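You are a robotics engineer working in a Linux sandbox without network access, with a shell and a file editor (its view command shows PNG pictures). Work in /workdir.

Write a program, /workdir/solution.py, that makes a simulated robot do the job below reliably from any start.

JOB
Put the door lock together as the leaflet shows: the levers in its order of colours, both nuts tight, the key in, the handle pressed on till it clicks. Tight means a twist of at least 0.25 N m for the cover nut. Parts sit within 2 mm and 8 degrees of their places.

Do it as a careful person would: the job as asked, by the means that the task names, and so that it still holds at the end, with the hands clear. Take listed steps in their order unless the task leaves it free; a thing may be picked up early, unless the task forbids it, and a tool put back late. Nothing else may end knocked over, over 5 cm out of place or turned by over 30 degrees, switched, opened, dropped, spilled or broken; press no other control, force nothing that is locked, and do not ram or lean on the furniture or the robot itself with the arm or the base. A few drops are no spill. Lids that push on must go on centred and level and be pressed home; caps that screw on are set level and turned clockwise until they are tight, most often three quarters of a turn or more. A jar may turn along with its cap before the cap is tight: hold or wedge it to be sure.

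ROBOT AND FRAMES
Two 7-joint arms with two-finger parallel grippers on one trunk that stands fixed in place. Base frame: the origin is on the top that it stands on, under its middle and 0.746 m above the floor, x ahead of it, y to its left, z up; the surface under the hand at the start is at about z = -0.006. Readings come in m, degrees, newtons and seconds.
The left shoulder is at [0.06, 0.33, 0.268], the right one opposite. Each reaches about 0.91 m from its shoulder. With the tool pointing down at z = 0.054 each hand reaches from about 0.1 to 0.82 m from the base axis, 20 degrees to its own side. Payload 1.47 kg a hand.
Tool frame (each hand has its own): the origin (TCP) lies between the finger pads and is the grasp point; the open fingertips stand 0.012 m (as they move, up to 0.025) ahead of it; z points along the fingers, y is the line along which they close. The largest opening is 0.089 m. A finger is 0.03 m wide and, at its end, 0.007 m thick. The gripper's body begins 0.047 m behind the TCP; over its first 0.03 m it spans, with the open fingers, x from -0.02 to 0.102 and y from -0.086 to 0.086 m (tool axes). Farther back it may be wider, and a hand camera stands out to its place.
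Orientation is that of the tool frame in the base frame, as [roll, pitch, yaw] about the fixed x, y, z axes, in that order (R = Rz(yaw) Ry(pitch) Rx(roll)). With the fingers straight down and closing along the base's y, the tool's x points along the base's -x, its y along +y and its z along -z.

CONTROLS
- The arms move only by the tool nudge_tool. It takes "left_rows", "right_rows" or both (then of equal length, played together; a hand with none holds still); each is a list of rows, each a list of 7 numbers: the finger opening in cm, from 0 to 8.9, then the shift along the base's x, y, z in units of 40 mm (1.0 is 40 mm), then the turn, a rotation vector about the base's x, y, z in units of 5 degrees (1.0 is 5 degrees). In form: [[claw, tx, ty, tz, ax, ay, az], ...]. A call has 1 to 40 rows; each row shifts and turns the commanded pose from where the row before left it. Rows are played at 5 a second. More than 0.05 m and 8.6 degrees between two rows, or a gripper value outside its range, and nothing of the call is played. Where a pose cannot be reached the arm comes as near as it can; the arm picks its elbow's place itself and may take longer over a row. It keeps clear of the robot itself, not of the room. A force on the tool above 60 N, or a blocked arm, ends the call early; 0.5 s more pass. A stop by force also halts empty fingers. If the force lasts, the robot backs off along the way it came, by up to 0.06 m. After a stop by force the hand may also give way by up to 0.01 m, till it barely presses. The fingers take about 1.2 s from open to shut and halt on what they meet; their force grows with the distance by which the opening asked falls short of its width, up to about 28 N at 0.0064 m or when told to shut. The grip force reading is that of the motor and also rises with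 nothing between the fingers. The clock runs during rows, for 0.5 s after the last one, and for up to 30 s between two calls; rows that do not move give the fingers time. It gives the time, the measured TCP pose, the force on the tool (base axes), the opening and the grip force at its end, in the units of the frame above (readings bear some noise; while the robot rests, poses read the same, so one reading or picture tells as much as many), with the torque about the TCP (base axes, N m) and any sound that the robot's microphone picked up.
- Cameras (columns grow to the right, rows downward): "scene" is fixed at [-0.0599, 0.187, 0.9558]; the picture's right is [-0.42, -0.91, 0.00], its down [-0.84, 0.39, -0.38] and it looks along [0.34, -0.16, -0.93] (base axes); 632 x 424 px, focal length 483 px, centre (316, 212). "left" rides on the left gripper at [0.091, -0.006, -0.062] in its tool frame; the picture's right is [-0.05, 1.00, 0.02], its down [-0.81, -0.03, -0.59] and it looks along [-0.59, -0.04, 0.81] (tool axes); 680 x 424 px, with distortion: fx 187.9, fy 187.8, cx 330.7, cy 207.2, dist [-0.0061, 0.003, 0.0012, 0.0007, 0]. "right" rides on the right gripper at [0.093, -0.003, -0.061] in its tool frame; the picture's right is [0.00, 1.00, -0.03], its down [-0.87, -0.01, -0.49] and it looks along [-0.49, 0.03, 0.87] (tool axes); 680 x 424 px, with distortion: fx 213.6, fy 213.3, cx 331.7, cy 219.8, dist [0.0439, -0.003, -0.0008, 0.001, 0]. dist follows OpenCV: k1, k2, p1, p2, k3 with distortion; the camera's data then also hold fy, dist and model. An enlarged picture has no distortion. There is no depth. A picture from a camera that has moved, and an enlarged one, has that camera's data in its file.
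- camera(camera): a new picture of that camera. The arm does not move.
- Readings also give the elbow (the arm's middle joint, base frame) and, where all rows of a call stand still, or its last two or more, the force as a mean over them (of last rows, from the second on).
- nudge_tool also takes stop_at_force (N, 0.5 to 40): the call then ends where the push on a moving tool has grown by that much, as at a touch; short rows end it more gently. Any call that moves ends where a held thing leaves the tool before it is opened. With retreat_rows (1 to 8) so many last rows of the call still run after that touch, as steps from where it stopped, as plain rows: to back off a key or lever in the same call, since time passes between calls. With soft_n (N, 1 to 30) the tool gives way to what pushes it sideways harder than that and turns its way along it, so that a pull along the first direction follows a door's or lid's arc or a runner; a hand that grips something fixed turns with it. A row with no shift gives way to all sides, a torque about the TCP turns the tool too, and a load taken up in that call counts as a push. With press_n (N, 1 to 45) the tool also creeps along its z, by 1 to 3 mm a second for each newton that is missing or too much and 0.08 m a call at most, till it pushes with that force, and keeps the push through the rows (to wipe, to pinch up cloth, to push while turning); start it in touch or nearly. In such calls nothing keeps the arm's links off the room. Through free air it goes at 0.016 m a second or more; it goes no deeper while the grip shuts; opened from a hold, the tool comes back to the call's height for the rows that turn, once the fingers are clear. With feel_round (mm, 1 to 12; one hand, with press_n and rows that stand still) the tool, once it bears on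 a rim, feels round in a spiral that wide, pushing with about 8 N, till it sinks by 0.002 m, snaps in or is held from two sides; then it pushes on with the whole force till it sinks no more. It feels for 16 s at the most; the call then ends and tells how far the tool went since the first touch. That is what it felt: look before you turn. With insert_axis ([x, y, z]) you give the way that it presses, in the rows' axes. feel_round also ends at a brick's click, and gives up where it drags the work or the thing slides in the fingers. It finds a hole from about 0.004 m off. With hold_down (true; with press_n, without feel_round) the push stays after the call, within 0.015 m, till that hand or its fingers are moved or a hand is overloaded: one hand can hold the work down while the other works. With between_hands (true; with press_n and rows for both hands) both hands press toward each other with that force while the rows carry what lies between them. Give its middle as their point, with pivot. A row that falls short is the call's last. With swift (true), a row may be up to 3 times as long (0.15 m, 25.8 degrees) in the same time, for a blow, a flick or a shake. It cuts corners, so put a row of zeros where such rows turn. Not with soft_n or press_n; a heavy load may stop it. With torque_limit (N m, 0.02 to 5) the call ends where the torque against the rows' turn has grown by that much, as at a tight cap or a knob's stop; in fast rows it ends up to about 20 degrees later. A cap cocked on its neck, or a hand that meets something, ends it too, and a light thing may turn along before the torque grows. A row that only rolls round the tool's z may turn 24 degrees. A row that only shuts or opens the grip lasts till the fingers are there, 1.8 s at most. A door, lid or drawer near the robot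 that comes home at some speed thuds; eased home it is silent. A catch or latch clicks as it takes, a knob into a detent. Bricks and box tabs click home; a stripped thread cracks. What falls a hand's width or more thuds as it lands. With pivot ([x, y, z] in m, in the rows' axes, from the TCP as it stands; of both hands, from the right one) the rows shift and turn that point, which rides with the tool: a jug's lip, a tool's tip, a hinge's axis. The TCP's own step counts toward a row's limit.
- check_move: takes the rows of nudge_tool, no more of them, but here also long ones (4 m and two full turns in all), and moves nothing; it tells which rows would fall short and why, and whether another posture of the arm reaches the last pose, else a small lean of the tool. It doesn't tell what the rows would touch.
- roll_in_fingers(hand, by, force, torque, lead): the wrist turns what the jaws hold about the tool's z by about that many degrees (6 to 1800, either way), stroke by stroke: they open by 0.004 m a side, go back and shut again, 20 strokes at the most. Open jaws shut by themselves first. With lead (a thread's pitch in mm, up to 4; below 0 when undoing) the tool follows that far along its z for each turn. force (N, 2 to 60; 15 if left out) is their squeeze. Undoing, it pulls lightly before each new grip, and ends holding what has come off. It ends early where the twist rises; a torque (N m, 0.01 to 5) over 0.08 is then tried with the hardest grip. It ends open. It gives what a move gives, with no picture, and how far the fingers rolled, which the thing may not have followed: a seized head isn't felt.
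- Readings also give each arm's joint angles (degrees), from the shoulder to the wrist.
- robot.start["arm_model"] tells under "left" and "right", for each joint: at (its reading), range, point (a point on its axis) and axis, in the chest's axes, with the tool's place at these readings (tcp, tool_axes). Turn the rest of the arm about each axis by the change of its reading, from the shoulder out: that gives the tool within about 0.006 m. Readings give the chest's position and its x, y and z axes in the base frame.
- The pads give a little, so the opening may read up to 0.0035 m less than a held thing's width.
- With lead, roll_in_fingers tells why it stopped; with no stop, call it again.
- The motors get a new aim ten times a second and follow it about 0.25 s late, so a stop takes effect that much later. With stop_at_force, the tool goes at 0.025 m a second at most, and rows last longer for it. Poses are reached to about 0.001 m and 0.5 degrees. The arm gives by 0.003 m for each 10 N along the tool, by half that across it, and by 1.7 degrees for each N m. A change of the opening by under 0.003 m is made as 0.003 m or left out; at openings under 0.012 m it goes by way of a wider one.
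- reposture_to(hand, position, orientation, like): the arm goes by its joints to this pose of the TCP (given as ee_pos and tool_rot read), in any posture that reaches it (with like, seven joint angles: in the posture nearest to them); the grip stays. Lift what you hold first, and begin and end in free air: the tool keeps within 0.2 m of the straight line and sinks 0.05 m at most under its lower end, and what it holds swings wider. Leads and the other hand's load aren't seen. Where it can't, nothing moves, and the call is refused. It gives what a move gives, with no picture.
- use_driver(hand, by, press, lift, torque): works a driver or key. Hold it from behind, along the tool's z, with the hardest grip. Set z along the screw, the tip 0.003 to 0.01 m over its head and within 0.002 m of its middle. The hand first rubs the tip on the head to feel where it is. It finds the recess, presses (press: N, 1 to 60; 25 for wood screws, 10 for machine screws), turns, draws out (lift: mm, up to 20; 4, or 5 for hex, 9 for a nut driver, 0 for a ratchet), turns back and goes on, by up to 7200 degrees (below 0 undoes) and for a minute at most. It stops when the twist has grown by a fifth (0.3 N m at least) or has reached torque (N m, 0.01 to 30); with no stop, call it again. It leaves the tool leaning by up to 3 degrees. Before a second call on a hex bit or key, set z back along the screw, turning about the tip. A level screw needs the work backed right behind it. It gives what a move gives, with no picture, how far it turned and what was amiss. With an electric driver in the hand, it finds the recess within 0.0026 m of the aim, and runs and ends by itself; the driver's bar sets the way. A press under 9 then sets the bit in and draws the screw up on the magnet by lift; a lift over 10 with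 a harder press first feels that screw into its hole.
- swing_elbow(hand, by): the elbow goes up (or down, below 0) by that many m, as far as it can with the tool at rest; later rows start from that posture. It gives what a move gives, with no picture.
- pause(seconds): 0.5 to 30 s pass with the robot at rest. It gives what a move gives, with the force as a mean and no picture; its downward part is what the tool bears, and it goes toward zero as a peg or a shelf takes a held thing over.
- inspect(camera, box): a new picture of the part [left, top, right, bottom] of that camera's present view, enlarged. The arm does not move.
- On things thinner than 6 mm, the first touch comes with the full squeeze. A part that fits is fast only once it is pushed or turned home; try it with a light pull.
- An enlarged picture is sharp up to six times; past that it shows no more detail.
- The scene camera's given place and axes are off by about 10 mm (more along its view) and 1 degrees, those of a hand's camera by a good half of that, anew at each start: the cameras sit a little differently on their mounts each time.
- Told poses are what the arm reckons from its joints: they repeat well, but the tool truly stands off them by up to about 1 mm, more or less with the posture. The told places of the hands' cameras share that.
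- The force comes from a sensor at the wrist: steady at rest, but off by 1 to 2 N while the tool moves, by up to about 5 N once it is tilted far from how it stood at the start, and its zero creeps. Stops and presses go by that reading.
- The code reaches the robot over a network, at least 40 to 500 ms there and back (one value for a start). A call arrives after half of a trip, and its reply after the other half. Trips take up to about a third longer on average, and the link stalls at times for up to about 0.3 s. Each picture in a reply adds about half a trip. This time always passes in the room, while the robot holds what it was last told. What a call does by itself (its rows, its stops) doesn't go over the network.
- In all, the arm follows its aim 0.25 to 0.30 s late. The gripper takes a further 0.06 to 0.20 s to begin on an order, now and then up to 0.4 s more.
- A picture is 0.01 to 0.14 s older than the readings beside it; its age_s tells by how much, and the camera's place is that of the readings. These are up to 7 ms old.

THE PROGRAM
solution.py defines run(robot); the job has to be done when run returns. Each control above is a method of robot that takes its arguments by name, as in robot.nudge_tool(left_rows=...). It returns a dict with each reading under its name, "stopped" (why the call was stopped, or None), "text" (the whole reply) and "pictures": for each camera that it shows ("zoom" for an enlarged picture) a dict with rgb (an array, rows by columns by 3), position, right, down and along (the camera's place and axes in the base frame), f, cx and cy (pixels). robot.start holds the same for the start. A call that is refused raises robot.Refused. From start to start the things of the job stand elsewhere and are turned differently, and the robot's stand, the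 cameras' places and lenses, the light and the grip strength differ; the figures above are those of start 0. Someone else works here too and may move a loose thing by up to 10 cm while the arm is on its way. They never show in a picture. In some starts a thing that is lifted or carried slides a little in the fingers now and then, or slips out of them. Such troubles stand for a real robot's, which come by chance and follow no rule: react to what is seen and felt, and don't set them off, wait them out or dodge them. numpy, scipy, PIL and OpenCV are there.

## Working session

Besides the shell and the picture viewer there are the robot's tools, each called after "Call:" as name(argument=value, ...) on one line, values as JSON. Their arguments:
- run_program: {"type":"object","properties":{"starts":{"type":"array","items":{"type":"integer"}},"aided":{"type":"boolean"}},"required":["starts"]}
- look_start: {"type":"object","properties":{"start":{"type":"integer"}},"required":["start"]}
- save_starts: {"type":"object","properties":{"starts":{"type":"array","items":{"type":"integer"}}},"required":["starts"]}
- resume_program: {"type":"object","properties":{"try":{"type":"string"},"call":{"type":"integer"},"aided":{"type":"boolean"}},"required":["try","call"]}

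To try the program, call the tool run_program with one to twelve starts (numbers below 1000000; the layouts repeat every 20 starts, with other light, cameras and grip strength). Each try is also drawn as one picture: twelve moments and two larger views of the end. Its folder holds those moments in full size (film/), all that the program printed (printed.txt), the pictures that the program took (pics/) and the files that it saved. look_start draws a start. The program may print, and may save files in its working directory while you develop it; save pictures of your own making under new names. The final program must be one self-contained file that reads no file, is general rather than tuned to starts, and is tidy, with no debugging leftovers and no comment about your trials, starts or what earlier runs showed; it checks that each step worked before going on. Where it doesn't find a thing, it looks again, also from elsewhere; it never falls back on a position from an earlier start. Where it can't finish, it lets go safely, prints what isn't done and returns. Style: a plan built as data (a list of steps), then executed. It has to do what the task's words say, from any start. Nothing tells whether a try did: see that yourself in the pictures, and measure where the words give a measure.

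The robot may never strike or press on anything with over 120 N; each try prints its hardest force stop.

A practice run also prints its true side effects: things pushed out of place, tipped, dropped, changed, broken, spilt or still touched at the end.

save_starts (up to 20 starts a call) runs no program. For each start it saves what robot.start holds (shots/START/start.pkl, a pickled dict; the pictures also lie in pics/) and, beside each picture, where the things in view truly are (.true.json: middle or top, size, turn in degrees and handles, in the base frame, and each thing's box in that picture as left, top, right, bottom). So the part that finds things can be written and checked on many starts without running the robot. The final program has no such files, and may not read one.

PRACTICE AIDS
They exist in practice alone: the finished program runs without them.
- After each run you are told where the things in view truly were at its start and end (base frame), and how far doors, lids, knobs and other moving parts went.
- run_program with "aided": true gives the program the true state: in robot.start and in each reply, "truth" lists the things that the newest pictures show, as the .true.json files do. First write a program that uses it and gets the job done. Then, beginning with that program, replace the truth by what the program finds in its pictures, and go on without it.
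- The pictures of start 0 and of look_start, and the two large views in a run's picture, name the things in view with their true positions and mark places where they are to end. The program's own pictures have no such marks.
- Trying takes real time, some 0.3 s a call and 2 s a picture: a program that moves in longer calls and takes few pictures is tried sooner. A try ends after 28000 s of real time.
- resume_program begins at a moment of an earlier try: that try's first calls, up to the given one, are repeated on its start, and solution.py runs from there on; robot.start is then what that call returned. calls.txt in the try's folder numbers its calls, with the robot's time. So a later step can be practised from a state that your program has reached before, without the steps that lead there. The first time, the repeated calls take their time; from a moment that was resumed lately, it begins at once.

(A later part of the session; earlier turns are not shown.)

```bash
cd /workdir && cat src/10_geometry.py src/20_kinematics.py
```

```text
"""Assembles the mortice lock as its leaflet shows.

The hand cameras find the parts and measure them against drawings of their edges. The plan is a list of
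steps, each of which picks one part, seats it, and checks the result. Lengths are in mm, angles in degrees.
"""
import itertools
from dataclasses import dataclass, field, replace

import cv2
import numpy as np
from scipy.optimize import least_squares
from scipy.spatial.transform import Rotation


# ---------------------------------------------------------------- geometry

def rotation(axis, angle):
    """4 x 4 turn (or a stack of them) about the x, y or z axis (0, 1, 2)."""
    a = np.radians(np.asarray(angle, float))
    T = np.tile(np.eye(4), a.shape + (1, 1))
    i, j = (axis + 1) % 3, (axis + 2) % 3
    T[..., i, i] = T[..., j, j] = np.cos(a)
    T[..., j, i] = np.sin(a)
    T[..., i, j] = -np.sin(a)
    return T


def pose(x=0.0, y=0.0, z=0.0, yaw=0.0):
    T = rotation(2, yaw)
    T[:3, 3] = x, y, z
    return T


def twist(v):
    """Pose from a shift and a rotation vector."""
    T = pose(*v[:3])
    T[:3, :3] = cv2.Rodrigues(np.radians(np.asarray(v[3:6], float)))[0]
    return T


def turn_of(T):
    return Rotation.from_matrix(T[:3, :3]).as_rotvec(degrees=True)


def yaw_of(T):
    return np.degrees(np.arctan2(T[1, 0], T[0, 0]))


def tilt_of(T):
    return np.degrees(np.arccos(np.clip(T[2, 2], -1, 1)))


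def apply(T, points):
    return np.asarray(points, float) @ T[:3, :3].T + T[:3, 3]


def wrap(angle, period=360.0):
    return (angle + period / 2) % period - period / 2


def norm(v):
    return np.linalg.norm(v, axis=-1)


def unit(v):
    return v / np.maximum(norm(v), 1e-9)[..., None]


inv = np.linalg.inv
DOWN = rotation(0, 180)
# ---------------------------------------------------------------- arm kinematics

HANDS = ("left", "right")
SHOULDER = {"left": np.array([60.0, 330.0, 268.0]), "right": np.array([60.0, -330.0, 268.0])}
JOINT_SIGN = {"left": np.array([-1, 1, -1, 1, -1, 1, -1]), "right": np.ones(7)}
JOINT_LOW = np.array([-175.0, -116, -175, -3, -175, -95, -175])
JOINT_HIGH = np.array([175.0, 118, 175, 181, 175, 178, 175])
UPPER_ARM, FOREARM, WRIST = (52.5, 0, 293.0), (-77.5, 0, 342.5), (-76.0, 0, 97.0)
FLANGE_TO_TOOL = pose(0, 0, 149.8, 180)


def link_poses(hand, q):
    """Poses of the seven links and of the tool for joint angles q (..., 7)."""
    q = np.asarray(q, float)
    offsets = (SHOULDER[hand], (0, 0, 0), (0, 0, 0), UPPER_ARM, FOREARM, (0, 0, 0), WRIST)
    T, out = np.eye(4), []
    for k, offset in enumerate(offsets):
        T = T @ pose(*offset) @ rotation(1 if k % 2 else 2, q[..., k])
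        out.append(T)
    return out + [T @ FLANGE_TO_TOOL]


def postures(hand, T, spacing=4.0, margin=6.0):
    """Joint angles that reach tool pose T, sampled along the last joint."""
    q7 = np.repeat(np.arange(-172, 173, spacing), 2)
    link6 = T @ inv(FLANGE_TO_TOOL) @ rotation(2, -q7) @ inv(pose(*WRIST))
    v = np.einsum("nji,nj->ni", link6[:, :3, :3], SHOULDER[hand] - link6[:, :3, 3])
    a, b = np.array(UPPER_ARM), np.array(FOREARM)
    with np.errstate(invalid="ignore"):
        bend = np.arccos((norm(v) ** 2 - a @ a - b @ b) / (2 * norm(a) * norm(b)))
        q4 = np.degrees(bend + np.arctan2(a[0], a[2]) - np.arctan2(b[0], b[2]))
        u = -b - rotation(1, -q4)[:, :3, :3] @ a
        q5 = np.degrees(np.arcsin(-v[:, 1] / u[:, 0]))
        q5[1::2] = wrap(180 - q5[1::2])
        q6 = np.degrees(np.arctan2(u[:, 0] * np.cos(np.radians(q5)), u[:, 2]) - np.arctan2(v[:, 0], v[:, 2]))
        R = link6 @ rotation(1, -q6) @ rotation(2, -q5) @ rotation(1, -q4)
        q1 = np.degrees(np.arctan2(R[:, 1, 2], R[:, 0, 2]))
        q2 = np.degrees(np.arccos(np.clip(R[:, 2, 2], -1, 1)))
        q3 = np.degrees(np.arctan2(R[:, 2, 1], -R[:, 2, 0]))
        q = wrap(np.vstack([np.c_[q1, q2, q3, q4, q5, q6, q7], np.c_[q1 + 180, -q2, q3 + 180, q4, q5, q6, q7]]))
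        return q[np.all((q > JOINT_LOW + margin) & (q < JOINT_HIGH - margin), axis=1)]


def beads(*stations):
    """Overlapping spheres (x, y, z, radius) strung along the given ones."""
    out = [np.array(stations[:1], float)]
    for a, b in itertools.pairwise(np.array(stations, float)):
        n = int(np.ceil(norm(b[:3] - a[:3]) / min(a[3], b[3])))
        out.append(np.linspace(a, b, n + 1)[1:])
    return np.vstack(out)


LINK_SPHERES = (
    (0, beads((0, 0, -230, 52), (0, 0, -100, 48), (0, 0, 0, 50))),
    (1, beads((0, 75, 0, 48), (0, 75, 105, 48), (0, 0, 115, 48), (0, 0, 180, 48))),
    (2, beads((0, 0, 200, 48), (52, 0, 293, 50))),
    (3, beads((0, -80, 0, 52), (-60, -75, 80, 42), (-77, 0, 120, 42))),
    (4, beads((0, 0, -170, 42), (0, -20, -130, 38), (0, -75, -70, 30), (0, -65, 0, 40))),
    (5, beads((0, 0, 0, 42), (-76, 0, -30, 44), (-76, 0, 90, 42))),
    (7, beads((0, 0, -120, 45))),
    (7, beads((0, -55, -75, 32), (0, 55, -75, 32))),
    (7, beads((55, 0, -105, 22), (93, 0, -68, 22))),
)


def arm_spheres(hand, q):
    """Centres (..., n, 3), radii and link numbers of the spheres that enclose an arm."""
    T = link_poses(hand, q)
    mirror = (1, JOINT_SIGN[hand][0], 1)
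    centres = [s[:, :3] * mirror @ np.swapaxes(T[k][..., :3, :3], -1, -2) + T[k][..., None, :3, 3]
               for k, s in LINK_SPHERES]
    return (np.concatenate(centres, axis=-2), np.concatenate([s[:, 3] for _, s in LINK_SPHERES]),
            np.concatenate([np.full(len(s), k) for k, s in LINK_SPHERES]))
```

```bash
cd /workdir && cat src/30_shapes.py src/40_vision.py
```

```text
# ---------------------------------------------------------------- drawings of things

EDGE_SPACING = 1.0


@dataclass
class Shape:
    """Edges are rows of point, tangent, the two face normals, rounding radius and weight.

    Solids are upright prisms (frame, outline segments, bottom, top) that hide what lies behind them.
    """
    edges: np.ndarray = field(default_factory=lambda: np.zeros((0, 14)))
    solids: tuple = ()

    def __add__(self, other):
        return Shape(np.vstack([self.edges, other.edges]), self.solids + other.solids)

    def moved(self, T):
        size = norm(T[:3, 0])
        e = self.edges.copy()
        e[:, :3] = apply(T, e[:, :3])
        e[:, 3:12] = (e[:, 3:12].reshape(-1, 3) @ T[:3, :3].T / size).reshape(-1, 9)
        e[:, 12] *= size
        return Shape(e, tuple((T @ frame, *rest) for frame, *rest in self.solids))

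    def scaled(self, size):
        return self.moved(np.diag([size, size, size, 1.0]))

    def weighted(self, weight):
        return Shape(self.edges * np.r_[np.ones(13), weight] if weight else self.edges[:0], self.solids)

    def hides(self, points, eye, skip=0.5):
        """Which points have a solid between them and the eye, not counting the first `skip` mm."""
        hidden = np.zeros(len(points), bool)
        start = (skip / norm(eye - points))[:, None]
        for frame, segments, bottom, top in self.solids:
            p = apply(inv(frame), points)
            d = apply(inv(frame), eye) - p + 1e-9
            corners = np.c_[[segments.min((0, 1)), segments.max((0, 1))], [bottom, top]]
            spans = np.sort((corners[:, None] - p) / d, axis=0)
            near = ~hidden & (np.maximum(spans[0].max(1), start[:, 0]) <= np.minimum(spans[1].min(1), 1))
            p, d, t0 = p[near], d[near], start[near]
            a, e = segments[:, 0], segments[:, 1] - segments[:, 0]
            wx, wy = a[:, 0] - p[:, :1], a[:, 1] - p[:, 1:2]
            det = d[:, :1] * e[:, 1] - d[:, 1:2] * e[:, 0] + 1e-12
            t, u = (wx * e[:, 1] - wy * e[:, 0]) / det, (wx * d[:, 1:2] - wy * d[:, :1]) / det
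            crosses = (u >= 0) & (u < 1)
            enter, leave = np.maximum(spans[0][near, 2:], t0), spans[1][near, 2:]
            hidden[near] = (crosses & (t > enter) & (t < leave)).any(1) | ((crosses & (t > enter)).sum(1) % 2 == 1)
        return hidden

    def outline(self, eye):
        """Points, tangents and weights of the edges that show from the eye."""
        e = self.edges
        p, t, a, b, r = e[:, :3], e[:, 3:6], e[:, 6:9], e[:, 9:12], e[:, 12]
        view = unit(eye - p)
        faces = ((a * view).sum(1) > 0).astype(int) + ((b * view).sum(1) > 0)
        faces[norm(a) == 0] = 1
        out = unit(np.cross(t, view))
        out[(out * (a + b)).sum(1) < 0] *= -1
        p = p + r[:, None] * np.where(faces[:, None] == 2, unit(a + b), out)
        weight = e[:, 13] * np.where((faces == 2) & (r > 0.2), 0.35, 1) * norm(np.cross(t, view))
        keep = np.flatnonzero(faces)
        keep = keep[~self.hides(p[keep], eye, 0.5 + 2.5 * np.minimum(r[keep], 1))]
        return p[keep], t[keep], weight[keep]


def edge_rows(points, tangent, a, b, radius=0.0, weight=1.0):
    columns = [np.broadcast_to(c, np.shape(points)) for c in (points, tangent, a, b)]
    return Shape(np.c_[np.hstack(columns), np.tile([radius, weight], (len(points), 1))])


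def line(start, end, a, b, radius=0.0, spacing=EDGE_SPACING):
    """A straight edge between two faces with the normals a and b."""
    start, end, a, b = (np.asarray(v, float) for v in (start, end, a, b))
    n = max(int(norm(end - start) / spacing - 0.437), 1)
    points = np.linspace(start, end, n + 2)[1:-1] - radius * (a + b) / (1 + a @ b)
    return edge_rows(points, unit(end - start), a, b, radius)


def rod(start, end, radius):
    """The two flanks of a round bar."""
    return line(start, end, (0, 0, 0), (0, 0, 0), radius) + line(end, start, (0, 0, 0), (0, 0, 0), radius)


def disc(radius, x=0.0, y=0.0, n=20):
    a = np.linspace(0, 2 * np.pi, n, endpoint=False)
    return np.c_[x + radius * np.cos(a), y + radius * np.sin(a)]


def rectangle(x0, x1, y0, y1):
    return [(x0, y0), (x1, y0), (x1, y1), (x0, y1)]


def solid(loops, bottom, top):
    segments = np.vstack([np.stack([loop, np.roll(loop, -1, 0)], 1) for loop in loops])
    return Shape(solids=((np.eye(4), segments.astype(float), bottom, top),))


def prism(outline, bottom, top, holes=(), radius=0.0, skip=()):
    """An upright prism; loops run anticlockwise, and the sides numbered in `skip` get no edges."""
    loops = [np.array(outline, float)] + [np.array(hole, float)[::-1] for hole in holes]
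    shape, side = solid(loops, bottom, top), itertools.count()
    for loop in loops:
        ahead = np.roll(loop, -1, 0)
        normals = np.c_[unit(ahead - loop)[:, ::-1] * (1, -1), np.zeros(len(loop))]
        for p, q, before, normal in zip(loop, ahead, np.roll(normals, 1, 0), normals):
            if next(side) in skip:
                continue
            shape += line((*p, top), (*q, top), normal, (0, 0, 1), radius)
            shape += line((*p, bottom), (*q, bottom), normal, (0, 0, -1), radius).weighted(0.6)
            if np.cross(before, normal)[2] > 0.6:
                shape += line((*p, bottom), (*p, top), before, normal, radius)
    return shape


def box(x0, x1, y0, y1, bottom, top, radius=0.0):
    return prism(rectangle(x0, x1, y0, y1), bottom, top, radius=radius)


def marking(outline, z, spacing=EDGE_SPACING):
    up = (0, 0, 1)
    return sum((line((*p, z), (*q, z), up, up, 0, spacing) for p, q in zip(outline, np.roll(outline, -1, 0))), Shape())


def turned(profile, x=0.0, y=0.0):
    """A round body; the profile (radius, height) runs up its outside, then inward and down its bore."""
    profile = np.array(profile, float)
    steps = unit(np.diff(np.vstack([profile[0] - (1, 0), profile, profile[-1] - (1, 0)]), axis=0))
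    shape = Shape()
    for k, (r, z) in enumerate(profile):
        ring = np.c_[disc(1, n=int(4.37 * r) + 16), np.zeros(int(4.37 * r) + 16)]
        a, b = (ring * s[1] - (0, 0, s[0]) for s in steps[k:k + 2])
        shape += edge_rows(ring * r + (0, 0, z), np.cross((0, 0, 1), ring), a, b, weight=1 if k else 0.6)
    bore = [disc(profile[-1, 0] * 1.02)] if profile[-1, 1] < profile[:, 1].max() else []
    for (r0, z0), (r1, z1) in itertools.pairwise(profile):
        if z1 > z0:
            shape += solid([disc(min(r0, r1))] + bore, z0, z1)
            if r0 == r1:
                shape += rod((0, 0, z0), (0, 0, z1), r0)
    return shape.moved(pose(x, y))
# ---------------------------------------------------------------- measuring in pictures

@dataclass
class View:
    """An undistorted picture, its camera's pose, and the shapes that may hide things in it."""
    rgb: np.ndarray
    camera: np.ndarray
    focal: float
    centre: np.ndarray
    screens: Shape = field(default_factory=Shape)

    def __post_init__(self):
        self.tone = cv2.GaussianBlur(np.log(self.rgb.astype(np.float32) + 40), (0, 0), 0.7)

    def project(self, points):
        c = apply(inv(self.camera), points)
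        return c[..., :2] / np.maximum(c[..., 2:], 1.0) * self.focal + self.centre

    def contains(self, uv, border=3):
        return np.all((uv > border) & (uv < np.array(self.rgb.shape[1::-1]) - 1 - border), axis=-1)

    def colours(self, points):
        """The colours of those points that show."""
        uv = self.project(points)
        uv = np.rint(uv[self.contains(uv) & ~self.screens.hides(points, self.camera[:3, 3])]).astype(int)
        return self.rgb[uv[:, 1], uv[:, 0]].astype(float)


@dataclass
class Probes:
    """Lines across a shape's edges, with the offsets and strengths of the picture's edges along each."""
    points: np.ndarray
    normals: np.ndarray
    weights: np.ndarray
    pixel: np.ndarray
    offsets: np.ndarray
    strengths: np.ndarray

    def nearest(self, shift, spread):
        """The most likely offset for each probe when it has moved by `shift`, and the belief in it."""
        belief = self.strengths * np.exp(-0.5 * ((self.offsets - shift[:, None]) / spread[:, None]) ** 2)
        best = np.arange(len(belief)), belief.argmax(1)
        return self.offsets[best], belief[best]


def probe(shape, T, view, reach, limit=900):
    """Finds the picture's edges within `reach` of those of the shape at pose T."""
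    eye = apply(inv(T), view.camera[:3, 3])
    edges = shape.edges[view.contains(view.project(apply(T, shape.edges[:, :3])), -60)]
    stride = len(edges) // (2 * limit) + 1
    p, t, w = Shape(edges[::stride], shape.solids).outline(eye)
    world = apply(T, p)
    keep = view.contains(view.project(world), 5) & ~view.screens.hides(world, view.camera[:3, 3], 1.0)
    p, t, w = p[keep], t[keep], w[keep] * stride
    if not len(p):
        return p, p, w, w, np.zeros((0, 5)), np.zeros((0, 5))
    m = unit(np.cross(t, eye - p))
    uv, ahead, aside = (view.project(apply(T, p + d)) for d in (0, 0.1 * t, 0.1 * m))
    along = unit(ahead - uv)
    across = along[:, ::-1] * (1, -1)
    rate = ((aside - uv) * across).sum(1) * 10
    across, pixel = across * np.sign(rate)[:, None], 1 / np.abs(rate)
    n = int(np.clip(reach / np.median(pixel), 3, 60)) + 3
    steps = np.arange(-n, n + 1)
    grid = uv[:, None] + steps[:, None] * across[:, None]
    strips = [cv2.remap(view.tone, (grid + k * along[:, None]).astype(np.float32), None, cv2.INTER_LINEAR,
                        borderMode=cv2.BORDER_REPLICATE) for k in (-2, 0, 2)]
    mean = sum(strips) / 3
    slope = norm(mean[:, 2:] - mean[:, :-2]) / 2
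    skew = norm(strips[2] - strips[0])[:, 2:-2] / 4
    left, mid, right = slope[:, :-2], slope[:, 1:-1], slope[:, 2:]
    peak = (mid > left) & (mid >= right)
    strength = peak * mid ** 2 / (mid ** 2 + 0.016 ** 2 + (2.5 * skew) ** 2) * (0.85 + 0.15 * np.tanh(mid / 0.1))
    offset = steps[2:-2] + peak * 0.5 * (left - right) / np.minimum(left - 2 * mid + right, -1e-9)
    best = np.arange(len(p))[:, None], np.argsort(-strength, axis=1)[:, :5]
    return p, m, w, pixel, offset[best] * pixel[:, None], strength[best]


def probe_all(shape, T, views, reach):
    return Probes(*map(np.concatenate, zip(*(probe(shape, T, view, reach) for view in views))))


@dataclass
class Fit:
    """A measured pose, the share of the shape's edges that the pictures bear out, and how much of it shows."""
    pose: np.ndarray
    score: float = 0.0
    seen: float = 0.0
    size: float = 1.0


def best_start(probes, J, reach, slack):
    """The shift and turn, on a coarse grid, that brings most probes onto an edge."""
    pick = slice(None, None, len(J) // 250 + 1)
    w, J = probes.weights[pick], J[pick] * slack
    gain, axes = np.linalg.eigh(J.T @ (J * w[:, None]) / w.sum())
    gain, axes = np.sqrt(np.maximum(gain[-3:], 1e-9)), axes[:, -3:]
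    step = max(reach / 9, 0.2)
    spans = [np.arange(-n, n + 1) * step / g for g in gain for n in [int(min(0.7 * reach, 2.5 * g) / step)]]
    grid = np.stack(np.meshgrid(*spans), -1).reshape(-1, 3) @ axes.T
    bins = np.arange(-60, 61) * step / 3
    table = (probes.strengths[pick, :, None] * np.exp(-0.5 * ((probes.offsets[pick, :, None] - bins) / step) ** 2))
    index = np.clip(np.rint(grid @ J.T * 3 / step).astype(int) + 60, 0, 120)
    score = table.max(1)[np.arange(len(J)), index] @ w / w.sum() - 0.004 * norm(grid) ** 2
    return grid[score.argmax()] * slack, step


def fit(shape, guess, views, slack, reach=3.0, stretch=1e-6):
    """Lays a shape's edges onto the pictures' edges.

    `slack` tells how far the guess may be off along and about the shape's axes, `stretch` how far its size.
    """
    slack = np.r_[slack, stretch]
    total = np.zeros(7)
    for stage, span in enumerate((reach, max(reach / 3, 1.0), 0.8)):
        probes = probe_all(shape.scaled(1 + total[6]), guess @ twist(total), views, span)
        if len(probes.points) < 12:
            return Fit(guess)
        p, m = probes.points, probes.normals
        J = np.c_[m, np.radians(np.cross(p, m)), (p * m).sum(1)]
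        x, coarse = best_start(probes, J, reach, slack) if stage == 0 else (np.zeros(7), span / 3)
        fine = 0.1 + 0.5 * probes.pixel
        for blur in np.geomspace(1.5 * coarse, 0.03, 8):
            offset, belief = probes.nearest(J @ x, fine + blur)
            w = belief * probes.weights / (fine + blur) ** 2 / 8
            x = np.linalg.solve(J.T @ (J * w[:, None]) + np.diag(slack ** -2), J.T @ (w * offset) - total / slack ** 2)
        total += x
    belief = probes.nearest(J @ x, 1.6 * fine)[1]
    return Fit(guess @ twist(total), belief @ probes.weights / probes.weights.sum(), probes.weights.sum(), 1 + total[6])
```

```bash
cd /workdir && cat dev/lib0.py dev/tr.py dev/mont.py dev/meas.py dev/mfit.py
```

```text
import numpy as np, pickle, time
from scipy.spatial.transform import Rotation as Rot
def Rz(a): return Rot.from_euler('z',a,degrees=True).as_matrix()
def Ry(a): return Rot.from_euler('y',a,degrees=True).as_matrix()
def Rx(a): return Rot.from_euler('x',a,degrees=True).as_matrix()
def down(yaw,tilt=0): return Rz(yaw)@Rx(180)@Ry(tilt)
def wrap(a): return (a+180)%360-180
BASE={'left':np.array([.06,.33]),'right':np.array([.06,-.33])}
class B:
    def __init__(s,robot):
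        s.r=robot; s.st=dict(robot.start); s.log=[]
        s.mount={}; s.gap={}
        for h in BASE:
            p=robot.start['pictures'].get(h) or robot.camera(camera=h)['pictures'][h]
            P,R=s.pose(h)
            C=np.array([p['right'],p['down'],p['along']]).T
            s.mount[h]=(R.T@(p['position']-P),R.T@C,p)
            s.gap[h]=8.9
    def pose(s,h): return np.array(s.st[h+'_ee_pos']),Rot.from_euler('xyz',s.st[h+'_tool_rot'],degrees=True).as_matrix()
    def call(s,n,**k):
        r=getattr(s.r,n)(**k)
        if 'left_ee_pos' in r: s.st=r
        return r
    def extra(s,r):
        return [l for l in r['text'].split('\n') if not l.startswith(('left_','right_','chest','time_s'))]
    def move(s,h,pos,yaw,tilt=0,gap=None,step=.03,quiet=False,**k):
        if gap is not None: s.gap[h]=gap
        P,R=s.pose(h); pos=np.array(pos,float)
        y0=np.degrees(np.arctan2(R[0,1],-R[1,1])); t0=np.degrees(np.arcsin(R[2,0]))
        az=lambda p:np.degrees(np.arctan2(*(p[:2]-BASE[h])[::-1]))
        j7=s.st[h+'_joint angles'][6]
        rel0=-j7+wrap(y0-az(P)+j7)
        dy=wrap(yaw-az(pos))+az(pos)-rel0-az(P)
        n=int(max(np.linalg.norm(pos-P)/step,np.hypot(dy,tilt-t0)/8))+1
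        rows=[];Rp=R
        for i in range(1,n+1):
            Rn=down(y0+dy*i/n,t0+(tilt-t0)*i/n)
            rows.append([s.gap[h],*((pos-P)/n/.04),*(Rot.from_matrix(Rn@Rp.T).as_rotvec(degrees=True)/5)]);Rp=Rn
        rows=[[float(x) for x in r] for r in rows]
        for i in range(0,n,40):
            t=time.time()
            r=s.call('nudge_tool',**{h+'_rows':rows[i:i+40]},**k)
            if r['stopped']: break
        P,R=s.pose(h)
        if not quiet: print(h,'n',n,'t',r['time_s'],'rt %.1f'%(time.time()-t),'err',np.round((P-pos)*1000,1),np.round(Rot.from_matrix(R@down(yaw,tilt).T).as_rotvec(degrees=True),2),r[h+'_joint angles'],'F',r[h+'_ft_force'],s.extra(r))
        return r
    def zoom(s,h,pt,z,tag=''):
        import cv2
        P,R=s.pose(h); mp,mR,p=s.mount[h]
        c=(R@mR).T@(np.array(pt)-(P+R@mp))
        uv=cv2.projectPoints(c[None],np.zeros(3),np.zeros(3),np.array([[p['f'],0,p['cx']],[0,p.get('fy',p['f']),p['cy']],[0,0,1]]),np.array(p.get('dist',np.zeros(5)),float))[0].ravel()
        H,W=p['rgb'].shape[:2]; w,hh=W/z/2,H/z/2
        u=np.clip(uv[0],w,W-w); v=np.clip(uv[1],hh,H-hh)
        r=s.call('inspect',camera=h,box=[int(round(x)) for x in (u-w,v-hh,u+w,v+hh)])
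        q=dict(r['pictures']['zoom']); q.update(tag=tag,hand=h,P=P,R=R,q=s.st[h+'_joint angles'],gap=s.st[h+'_finger_gap'],truth=r.get('truth')); s.log.append(q)
        return q
    def save(s,n='log.pkl'): pickle.dump(s.log,open(n,'wb'))
import json,pickle
def truth(i):
    out=[]
    for c in ('scene','left','right'):
        for t in json.load(open(f'/workdir/shots/{i}/pics/000_{c}.true.json'))['things']:
            if not any(o['name']==t['name'] and o['centre']==t['centre'] for o in out): out.append(t)
    return out
import sys,numpy as np
from PIL import Image
def mont(files,out,cols=2,scale=1.0):
    ims=[Image.open(f).convert('RGB') if isinstance(f,str) else Image.fromarray(f) for f in files]
    w=max(i.width for i in ims);h=max(i.height for i in ims)
    rows=(len(ims)+cols-1)//cols
    M=Image.new('RGB',(w*cols,h*rows))
    for k,i in enumerate(ims): M.paste(i,((k%cols)*w,(k//cols)*h))
    if scale!=1: M=M.resize((int(M.width*scale),int(M.height*scale)),Image.LANCZOS)
    M.save(out)
if __name__=='__main__':
    mont(sys.argv[4:],sys.argv[1],int(sys.argv[2]),float(sys.argv[3]))
from ba import *
from tr import truth
from mont import mont
X=np.load('x11.npy')
for p in L: p['T']=camT(p)@twist(X)
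TR={t['name']:t for t in truth(11)}
def frame(n): t=TR[n]; return pose(t['centre'][0]*1000,t['centre'][1]*1000,0,t['yaw'])
def proj(p,P):
    c=apply(inv(p['T']),P); return c[...,:2]/c[...,2:]*p['f']+[p['cx']-.5,p['cy']-.5]
def rect(i,F,xr,yr,z,k=8,grid=10,gain=1.0):
    p=L[i]
    xs=np.arange(xr[0],xr[1],1/k);ys=np.arange(yr[1],yr[0],-1/k)
    P=np.stack([*np.meshgrid(xs,ys),np.full((len(ys),len(xs)),z)],-1)
    im=cv2.remap(p['rgb'],proj(p,apply(F,P)).astype(np.float32),None,cv2.INTER_CUBIC)
    im=np.clip(im*gain,0,255).astype(np.uint8);o=im.copy()
    for x in range(int(np.ceil(xr[0]/grid))*grid,xr[1],grid):
        cv2.line(o,(int((x-xr[0])*k),0),(int((x-xr[0])*k),9999),(0,255,255),1)
    for y in range(int(np.ceil(yr[0]/grid))*grid,yr[1],grid):
        cv2.line(o,(0,int((yr[1]-y)*k)),(9999,int((yr[1]-y)*k)),(0,255,255),1)
    im=cv2.addWeighted(im,.7,o,.3,0)
    for x in range(int(np.ceil(xr[0]/grid))*grid,xr[1],grid): cv2.putText(im,str(x),(int((x-xr[0])*k)+2,12),0,.4,(0,0,255),1)
    for y in range(int(np.ceil(yr[0]/grid))*grid,yr[1],grid): cv2.putText(im,str(y),(0,int((yr[1]-y)*k)-2),0,.4,(0,0,255),1)
    return im
def tri(F,*obs):
    A=np.zeros((3,3));b=np.zeros(3)
    for i,u,v in obs:
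        p=L[i];d=p['T'][:3,:3]@unit(np.array([(u+.5-p['cx'])/p['f'],(v+.5-p['cy'])/p['f'],1]));M=np.eye(3)-np.outer(d,d);A+=M;b+=M@p['T'][:3,3]
    return apply(inv(F),np.linalg.solve(A,b))
from meas import *
import re
MOUNT=np.load('m11.npy')@twist(X)
def tip(gap): return 12+np.sqrt(55**2-(35.465-(88.8-gap)/2)**2)-42.04
def view(i,screens=True):
    p=L[i];v=View(p['rgb'],p['T'],p['f'],np.array([p['cx']-.5,p['cy']-.5]))
    g=p['gap']*1000
    if screens: v.screens=(solid([rectangle(-18,18,g/2-1,g/2+18)],-60,tip(g)+1)+solid([rectangle(-18,18,-g/2-18,-g/2+1)],-60,tip(g)+1)).moved(p['T']@inv(MOUNT))
    return v
def draw(shape,T,v,k=1,gam=1):
    im=cv2.resize((255*(v.rgb/255.)**gam).astype(np.uint8),None,fx=k,fy=k,interpolation=cv2.INTER_CUBIC)
    P=Probes(*probe(shape,T,v,1))
    if len(P.points):
        b=P.nearest(np.zeros(len(P.points)),1.6*(.1+.5*P.pixel))[1]
        for u,x in zip(v.project(apply(T,P.points)),b): cv2.circle(im,tuple(np.rint(((u+.5)*k-.5)*8).astype(int)),6,(0,255,0) if x>.5 else (255,0,0),-1,cv2.LINE_AA,3)
    return im
def mfit(expr,par,T,ids,sig=1.0,free=(2,2,.05,.01,.01,2),pv=.25,views=None,rs=(2,1.5,1,.7,.5,.3,.2,.1,.05,.05),fixed=''):
    par=dict((k,float(v)) for k,v in re.findall(r'(\w+)=([-\d.]+)',par)); names=[n for n in par if n not in fixed.split()]; p0=np.array([par[n] for n in names])
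    V=views or [view(i) for i in ids]; mk=lambda p:eval('('+expr+')',globals()|par|dict(zip(names,p)))
    p=p0.copy(); 
    if views is None: T=fit(mk(p),T,V,free,3).pose
    D=np.zeros((len(V),3)); n=len(p); C0=[v.camera.copy() for v in V]; tot=np.zeros(6)
    for r in rs:
        S=mk(p); dS=[mk(p+1e-5*e) for e in np.eye(n)]; H=np.zeros((n+6+3*len(V),)*2); g=np.zeros(len(H)); sc=[]
        for k,v in enumerate(V):
            v.camera=pose(*(-T[:3,:3]@D[k]))@C0[k]
            P=Probes(*probe(S,T,v,max(r*1.5,1),10**6))
            if not len(P.points): continue
            eye=apply(inv(T),v.camera[:3,3]); a=Shape(S.edges).outline(eye)[0]
            from scipy.spatial import cKDTree
            ix=cKDTree(a).query(P.points)[1]
            J=np.zeros((len(ix),len(H)))
            for j,s in enumerate(dS):
                b=Shape(s.edges).outline(eye)[0]
                if len(b)==len(a): J[:,j]=((b-a)[ix]*P.normals).sum(1)/1e-5
            J[:,n:n+6]=np.c_[P.normals,np.radians(np.cross(P.points,P.normals))]; J[:,n+6+3*k:n+9+3*k]=P.normals
            sp=.1+.5*P.pixel+r/2; o,b=P.nearest(np.zeros(len(ix)),sp); w=b*P.weights/sp**2/3
            H+=J.T@(J*w[:,None]); g+=J.T@(w*o); sc.append(P.nearest(np.zeros(len(ix)),1.6*(.1+.5*P.pixel))[1]@P.weights/P.weights.sum())
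        s=np.r_[np.full(n,sig),free,np.full(D.size,pv)]
        x=np.linalg.solve(H+np.diag(s**-2),g-np.r_[p-p0,tot,D.ravel()]/s**2)
        p+=x[:n];T=T@twist(x[n:n+6]);tot+=x[n:n+6];D+=x[n+6:].reshape(-1,3)
    print(' '.join('%s=%.2f'%z for z in zip(names,p)));print(' scores',np.round(sc,2),'view shift rms',D.std(0),'pose',T[:3,3],turn_of(T))
    return mk(p),T,V
def crop(im,S,T,v,k,w=480,h=400):
    uv=v.project(apply(T,S.edges[:,:3]))*k;c=(uv.min(0)+uv.max(0))/2
    x=int(np.clip(c[0]-w/2,0,im.shape[1]-w));y=int(np.clip(c[1]-h/2,0,im.shape[0]-h));return im[y:y+h,x:x+w]
```

View /workdir/start0/pics/000_scene.png

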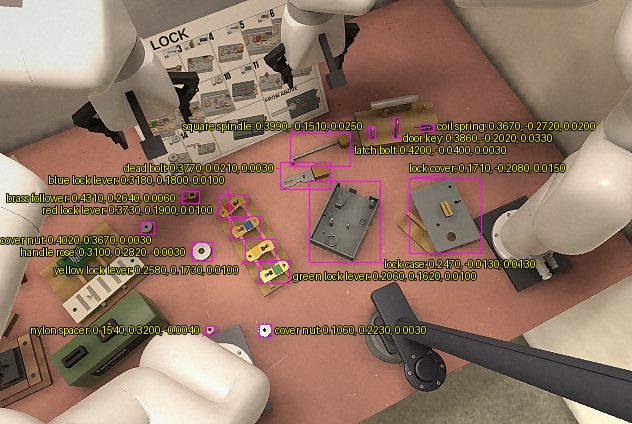

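View /workdir/start0/pics/000_right.png

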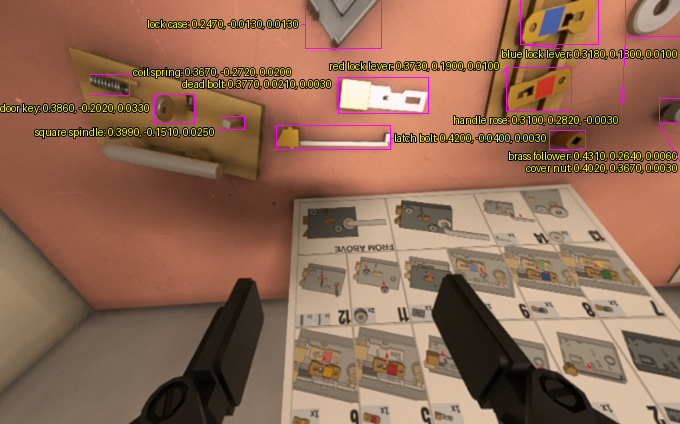

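```bash
cd /workdir && cat dev/m1.py dev/m2.py dev/m3.py dev/ba.py; cat shots/0/pics/000_scene.true.json | head -c 2500
```

```text
from mfit import *
S,T,V=mfit('''(prism([(-72.5,-W),(72.5-e,-W),(72.5-e,t-W),(t-72.5,t-W),(t-72.5,W-t),(72.5-e,W-t),(72.5-e,W),(-72.5,W)],f,H)
+box(72.5-e,72.5,b,c,f,H,rr)+box(72.5-e,72.5,-W,a,f,H,rr)+box(72.5-e,72.5,d,W,f,H,rr)+box(-72.5,72.5,-W,W,0,f)
+box(g0,g1,g2,g3,f,gh,rr)+box(g0,g1,g4,g5,f,gh,rr)+box(a0,a1,a2,a3,f,ah,rr)+box(c0,c1,c2,c3,f,ch,rr)+box(c0,c1,c4,c5,f,ch,rr)+box(c0,c1,c3,c4,f,cf,rr)
+turned([(R1,f),(R1,rh),(R2,rh),(R0,rh2),(R0,f)],fx,fy)+turned([(K1,f),(K1,kh),(K2,kh),(K0,kh2),(K0,f)],kx,ky)
+turned([(P,f),(P,ph0),(P1,ph)],px,py)+turned([(Q,f),(Q,qh0),(Q1,qh)],qx,qy)
+turned([(S0,f),(S0,H),(S1,H),(S1,sh0),(S2,sh)],s1x,s1y)+turned([(S0,f),(S0,H),(S1,H),(S1,sh0),(S2,sh)],s2x,s2y)).scaled(s/100)''',
'''s=97.85 W=50.25 t=2.5 e=2.5 f=2.5 H=24.4 a=-26.98 b=3.65 c=19.43 d=42.45 rr=0.7 g0=-5.50 g1=3.92 g2=31.14 g3=34.84 g4=42.32 g5=46.1 gh=11.77 a0=22.89 a1=26.96 a2=19.50 a3=32.55 ah=20.30 c0=30.09 c1=53.13 c2=16.9 c3=19.6 c4=32.34 c5=34.79 ch=12.19 cf=8.18 R1=12.83 R2=10.70 R0=9.7 rh2=7 rh=8.2 fx=-50.05 fy=7.73 K1=6.73 K2=5.29 K0=3.35 kh=6.55 kh2=4.68 kx=17.49 ky=-34.25 P=2.92 P1=1.75 ph0=22 ph=24.07 px=-9.57 py=-11.62 Q=1.90 Q1=0.97 qh0=15.5 qh=16.79 qx=-42.43 qy=29.96 S0=4.25 S1=2.9 S2=1.94 sh0=38 sh=39.2 s1x=-17.30 s1y=23.16 s2x=55.23 s2y=-37.76''',
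pose(0,0,0)@frame('lock case'),[2,3,4,78,79,80]+list(range(103,119)),sig=.5,free=(2,2,.5,.1,.1,2),rs=(.4,.3,.2,.2,.1,.1,.05,.05,0,0))
from mfit import *
s=.9785;out=[]
R=(.8,.6,.4,.3,.2,.2,.1,.1,.05,.05,0,0)
def go(n,expr,par,ids,T=np.eye(4),show=(0,),k=1,**kw):
    print(n);S,T,V=mfit('('+expr+').scaled(.9785)',par,pose(z=.2)@frame(n)@T,ids,**(dict(rs=R,free=(2,2,.1,.01,.01,2))|kw))
    for i in show: out.append(crop(draw(S,T,V[i],k,gam=.8),S,T,V[i],k))
go('latch bolt','''prism([(0,-w),(l0,-w),(l0,-lw),(l1,-lw),(l1,-w),(x1,-w),(x2,y2),(x2,w),(l1,w),(l1,lw),(l0,lw),(l0,w),(0,w)],0,H,radius=rr)+box(x0,0,y0,w,0,h,r2)+box(x0,k1,ky,y0,0,kh,r2)''',
 'w=10.2 l0=6.8 l1=12.5 lw=13.2 x1=18.3 x2=29.7 y2=7.6 H=19.5 rr=.4 r2=.3 x0=-118.3 y0=5.1 h=6.5 k1=-112.5 ky=-5.5 kh=13',[15,16,17,85,86,87],pose(43.3,.2),show=(0,2),k=2,sig=1.5,rs=(1.5,1)+R)
go('dead bolt','''box(0,x1,-w,w,0,H,rr)+prism([(x0,y0),(n0,y0),(n1,ny),(n2,ny),(n3,y1),(0,y1),(0,y2),(x0,y2)],0,h,[rectangle(s0,s1,-sw,sw)])+turned([(P,h),(P,ph0),(P1,ph)],px,0)''',
 'x1=32 w=14.4 H=19.7 rr=.8 x0=-73.4 y0=-9.4 n0=-45.3 n1=-42.7 ny=-5.7 n2=-28.7 n3=-26 y1=-11.3 y2=11.7 h=3 s0=-66.5 s1=-48.5 sw=3.6 P=2.3 P1=1.3 ph0=16 ph=18 px=-22.5',[21,22,23,88,89,90],pose(19.4,.6),show=(2,),sig=1.5,rs=(1.5,1)+R)
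go('brass follower','''turned([(R0,0),(R0,H0),(R1,H)])+marking(rectangle(-a,a,-a,a),H)+box(-w,w,8.5,l,z0,z1,rr)''',
 'R0=9.1 R1=8.3 H=24.6 H0=23.7 a=4.1 w=3.7 l=25.3 z0=7 z1=13 rr=.6',[27,28,29,91],pose(0,-7.8),sig=1.5,rs=(2,1.5,1)+R)
for c,ids in (('red',[8,9,10,81]),('yellow',[82,8]),('green',[83]),('blue',[84])):
  go(c+' lock lever','''prism([(x0,-y0),(x1,-y1),(b0,-w),(b1,by),(b2,by),(b3,-w),(x2,-w),(x3,0),(x2,w),(x1,y1),(x0,y0)],0,h,[disc(r,n=12),[(g0,-g),(g1,-g),(g1,ga),(g2,ga),(g2,-gw),(g3,-gw),(g3,gw),(g2,gw),(g2,gb),(g1,gb),(g1,gg),(g0,gg)]])+marking(rectangle(m0,m1,m2,m3),h)''',
 'x0=-7.6 y0=6.6 x1=-2.8 y1=11.4 b0=13.5 w=12.4 b1=20.2 by=%f b2=34 b3=40.8 x2=51.3 x3=53.2 h=2.8 r=3.7 g0=27 g=5.4 g1=33.6 ga=%f gb=%f g2=37.2 gw=3.5 g3=44.8 gg=4.3 m0=7.3 m1=24.7 m2=-8.6 m3=10.7'%dict(red=(-11.2,-4.7,-.5),yellow=(-10.1,-3.7,.5),green=(-8.8,-2.5,1.6),blue=(-7.7,-1.4,2.7))[c],ids,pose(-22,0,14.6),show=(0,) if c=='red' else (),sig=.4,free=(2,2,.5 if c=='red' else .1,.1,.1,2))
go('nylon spacer','turned([(R0,c),(R0,H-c),(R0-c,H),(r+d,H),(r,H-d),(r,d)])','R0=7.7 c=.5 d=.5 H=5.6 r=3.4',[31,32,33],k=2,free=(2,2,.1,.01,.01,.01))
go('handle rose','turned([(R0,0),(R0,H-c),(R0-e,H),(r+d,H),(r,H-d),(r,d)])','R0=20.3 c=1.4 e=1.4 d=1 H=7.7 r=5.9',[34,35,36,92],free=(2,2,.1,.01,.01,.01))
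go('cover nut','turned([(R0,z0),(R0,H-c),(R1,H),(r+d,H),(r,H-d),(r,z0)])','R0=11.4 R1=10.6 c=.8 z0=10 d=.5 H=19.3 r=3.1',[55,56,57,99],free=(2,2,.1,.01,.01,.01),rs=(1.5,1)+R,sig=1.5,k=2)
go('lock cover','''prism(rectangle(-l,l,-w,w),0,h,[disc(R0,fx,fy,36),disc(r,s1x,s1y,14),disc(r,s2x,s2y,14),np.r_[disc(kr,kx,ky,12)[np.r_[10:12,0:9]],[(kx-kw,k0),(kx+kw,k0)]]])+box(b0,b1,b2,b3,h,H,rr)''',
 'l=72.5 w=50.2 h=2.5 R0=9.8 fx=-50 fy=7.7 r=3.6 s1x=-17.3 s1y=23.2 s2x=55.2 s2y=-37.8 kr=3.6 kx=17.5 ky=-34.2 kw=2.1 k0=-46 b0=-8 b1=24 b2=-13 b3=2 H=12.6 rr=.6',[37,38,39,93,94,95],pose(z=15),free=(2,2,.5,.1,.1,2),sig=1.5,rs=(1.5,1)+R,fixed='l')
mont(out,'a.png',3)
from mfit import *
import mfit as MF
out=[]
def tube(path,r):
    path=np.array(path,float);t=unit(np.gradient(path,axis=0))
    return edge_rows(path,t,0,0,r)+edge_rows(path,-t,0,0,r)
MF.tube=tube
R=(.6,.4,.3,.2,.2,.1,.1,.05,.05,0,0)
s=.978
def go(n,expr,par,ids,T,show=(0,),k=1,**kw):
    print(n);S,T,V=mfit('('+expr+').scaled(.978)',par,T,ids,**(dict(rs=(1.5,1)+R,free=(2,2,.1,.01,.01,2))|kw))
    for i in show: out.append(draw(S,T,V[i],k,gam=.8))
    return T
A=pose(505.549,-494.41,0.2,-79.478)
print(tri(A,(100,1053-680,277),(60,397,288)),tri(A,(100,945-680,22),(60,176,82)))
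H=go('handle','''turned([(R0,0),(R0,h0),(r,h1)])+rod((0,0,h1),(0,0,H-b),r)+tube([(b*np.cos(a)-b,0,H-b+b*np.sin(a)) for a in np.linspace(0,np.pi/2,20)],r)+rod((-b,0,H),(-l,0,H),r)+turned([(r,l-10),(r,l)]).moved(pose(z=H)@rotation(1,-90))+solid([disc(r-.2)],0,l).moved(pose(z=H)@rotation(1,-90))+solid([disc(r-.2)],0,H)''',
 'R0=10.5 h0=17 h1=18 r=9 H=42 b=12 l=107',[59,60,100,102,47,48],A@pose(81,33,20.2,6),show=(1,2),sig=3,rs=(3,3,2.5,2,2,1.5,1)+R,free=(4,4,.1,.3,.3,3))
print((inv(A)@H)[:3,3],turn_of(inv(A)@H))
go('stand','''prism(rectangle(-l,l,-w,w2),0,H,[rectangle(-73.2,-62,-23.9,-12.7),rectangle(-18.5,-11,-30.6,-13.8)])+box(34,62.7,-28.3,-24.7,H,23.7)+box(34,62.7,-11.9,-8.3,H,23.7)+box(b0,b1,b2,b3,H,bh)''',
 'l=91.79 w=40.41 w2=46 H=20.70 b0=-33.23 b1=-23.79 b2=23 b3=43 bh=52.88',[59,60,100,101,102,43,47,51,96,97,98],A,show=(2,),sig=2,rs=(2,1.5,1)+R,free=(.01,.01,.01,.01,.01,.01))
go('key','''rod((0,0,19),(0,0,47),r)+prism(disc(R0,n=60),-t,t,radius=rr).moved(pose(0,0,bz)@rotation(1,90))+box(-1.5,1.5,-11.25,-2,5,17.5,.3)+solid([rectangle(-30,30,-30,30),rectangle(-4,4,-12.5,4.5)],-1,17.4)''','r=2.9 R0=12.2 t=2.1 bz=61.1 rr=1',[47,48,49,97],frame('door key')@pose(z=3),free=(2,2,.1,1,1,2),show=(),rs=R)
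F=pose(486.16,-565.09,0,119.79)
out.append(rect(98,F,(-20,20),(-12,12),25.7,17,5,gain=1.4))
mont(out,'a.png',2,.9)
from lock import *
import pickle
np.set_printoptions(precision=3,suppress=True,linewidth=150)
L=pickle.load(open('../runs/004_start11/log.pkl','rb'))+pickle.load(open('../runs/005_start11/log.pkl','rb'))
def camT(p):
    T=np.eye(4);T[:3,:3]=Rotation.from_matrix(np.array([p['right'],p['down'],p['along']]).T).as_matrix();T[:3,3]=p['position']*1000;return T
if __name__=='__main__':
    print([(i,p['tag']) for i,p in enumerate(L) if i>75])
    sift=cv2.SIFT_create(contrastThreshold=.01)
    F=[]
    for p in L:
        k,d=sift.detectAndCompute(cv2.cvtColor(p['rgb'],cv2.COLOR_RGB2GRAY),None)
        uv=np.array([x.pt for x in k]).reshape(-1,2)-.25+.5
        F.append((unit(np.c_[(uv-[p['cx'],p['cy']])/p['f'],np.ones(len(uv))]),d))
    bf=cv2.BFMatcher();M=[]
    Ts=np.array([camT(p) for p in L])
    def res(x,I,J,A,B):
        T=Ts@twist(x);a=np.einsum('nij,nj->ni',T[I,:3,:3],A);b=np.einsum('nij,nj->ni',T[J,:3,:3],B)
        return (unit(np.cross(a,b))*(T[I,:3,3]-T[J,:3,3])).sum(1)
    for i,j in itertools.combinations(range(len(L)),2):
        if len(F[i][0])<3 or len(F[j][0])<3 or not 30<norm(Ts[i][:3,3]-Ts[j][:3,3])<300: continue
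        for m,n in bf.knnMatch(F[i][1],F[j][1],2):
            if m.distance<.75*n.distance:
                A,B=F[i][0][m.queryIdx],F[j][0][m.trainIdx]
                a,b=Ts[i][:3,:3]@A,Ts[j][:3,:3]@B
                t=np.linalg.lstsq(np.c_[a,-b],Ts[j][:3,3]-Ts[i][:3,3],rcond=None)[0]
                X,Y=Ts[i][:3,3]+t[0]*a,Ts[j][:3,3]+t[1]*b
                if norm(X-Y)<14 and -20<X[2]<80 and a@b<.985: M.append((i,j,A,B))
    D=[np.array(z) for z in zip(*M)];print(len(M))
    x=np.zeros(6)
    for s in (3,1,.3,.1):
        r=least_squares(lambda x:np.r_[res(x,*D),x*.01],x,loss='cauchy',f_scale=s);x=r.x
        e=res(x,*D);print(x,np.median(abs(e)),(abs(e)<.3).sum())
    print(np.sqrt(np.diag(inv(r.jac.T@r.jac)))*.15)
    np.save('x11.npy',x)
    Ms=[inv(np.r_[np.c_[p['R'],p['P']*1000],[[0,0,0,1]]])@camT(p) for p in L]
    print(np.mean(Ms,0),np.std(Ms,0)); np.save('m11.npy',np.mean(Ms,0))
{"time_s": 0.0, "things": [{"name": "lock case", "centre": [0.247, -0.013, 0.013], "size": [0.143, 0.099, 0.039], "yaw": -49.0, "tilt": 0, "foot_top_z": [-0.006, 0.033], "box": [309, 181, 380, 262]}, {"name": "red lock lever", "centre": [0.373, 0.19, 0.01], "size": [0.06, 0.023, 0.003], "yaw": -72.0, "tilt": 0, "foot_top_z": [0.009, 0.011], "box": [219, 194, 246, 218]}, {"name": "yellow lock lever", "centre": [0.258, 0.173, 0.01], "size": [0.06, 0.023, 0.003], "yaw": -81.0, "tilt": 0, "foot_top_z": [0.009, 0.011], "box": [245, 239, 275, 262]}, {"name": "green lock lever", "centre": [0.206, 0.162, 0.01], "size": [0.06, 0.023, 0.003], "yaw": 96.0, "tilt": 0, "foot_top_z": [0.009, 0.011], "box": [259, 260, 289, 283]}, {"name": "blue lock lever", "centre": [0.318, 0.18, 0.01], "size": [0.06, 0.023, 0.003], "yaw": 99.0, "tilt": 0, "foot_top_z": [0.009, 0.011], "box": [231, 216, 260, 239]},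 {"name": "latch bolt", "centre": [0.42, -0.04, 0.003], "size": [0.146, 0.027, 0.019], "yaw": -91.0, "tilt": 0, "foot_top_z": [-0.006, 0.013], "box": [290, 133, 350, 166]}, {"name": "dead bolt", "centre": [0.377, 0.021, 0.003], "size": [0.105, 0.029, 0.02], "yaw": -95.0, "tilt": 0, "foot_top_z": [-0.006, 0.013], "box": [280, 162, 330, 189]}, {"name": "brass follower", "centre": [0.431, 0.264, 0.006], "size": [0.018, 0.034, 0.024], "yaw": -16.0, "tilt": 0, "foot_top_z": [-0.006, 0.018], "box": [182, 191, 199, 203]}, {"name": "nylon spacer", "centre": [0.154, 0.32, -0.004], "size": [0.015, 0.015, 0.006], "yaw": -78.0, "tilt": 0, "foot_top_z": [-0.006, -0.001], "box": [206, 326, 214, 334]}, {"name": "handle rose", "centre": [0.31, 0.282, -0.003], "size": [0.04, 0.04, 0.008], "yaw": -111.0, "tilt": 0, "foot_top_z": [-0.006, 0.001], "box": [192, 242, 212, 261]}, {"name": "lock cover", "centre": [0.171, -0.208, 0.015], "size": [0.143, 0.099, 0.012], "yaw": -6.0, "tilt": 0, "foot_top_z": [0.009, 0.022], "box": [409, 178, 481, 253]}, {"name": "square spindle", "centre": [0.399, -0.151, 0.025], "size": [0.008, 0.008, 0.055], "yaw": 152.0, "tilt": 0, "foot_top_z": [-0.003, 0.053], "box": [369, 126, 375, 139]}, {"name": "door key", "centre": [0.386, -0.202, 0.033], "size": [0.006, 0.024, 0.072], "yaw": -114.0, "tilt": 0, "foot_top_z": [-0.003, 0.069], "box": [393, 117, 399, 138]}, {"name": "coil spring", "centre": [0.367, -0.272, 0.02], "size": [0.027, 0.011, 0.011], "yaw": 76.0, "tilt": 0, "foot_top_z": [0.015, 0.026], "box": [420, 124, 433, 131]}, {"name": "cover nut", "centre": [0.402
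```

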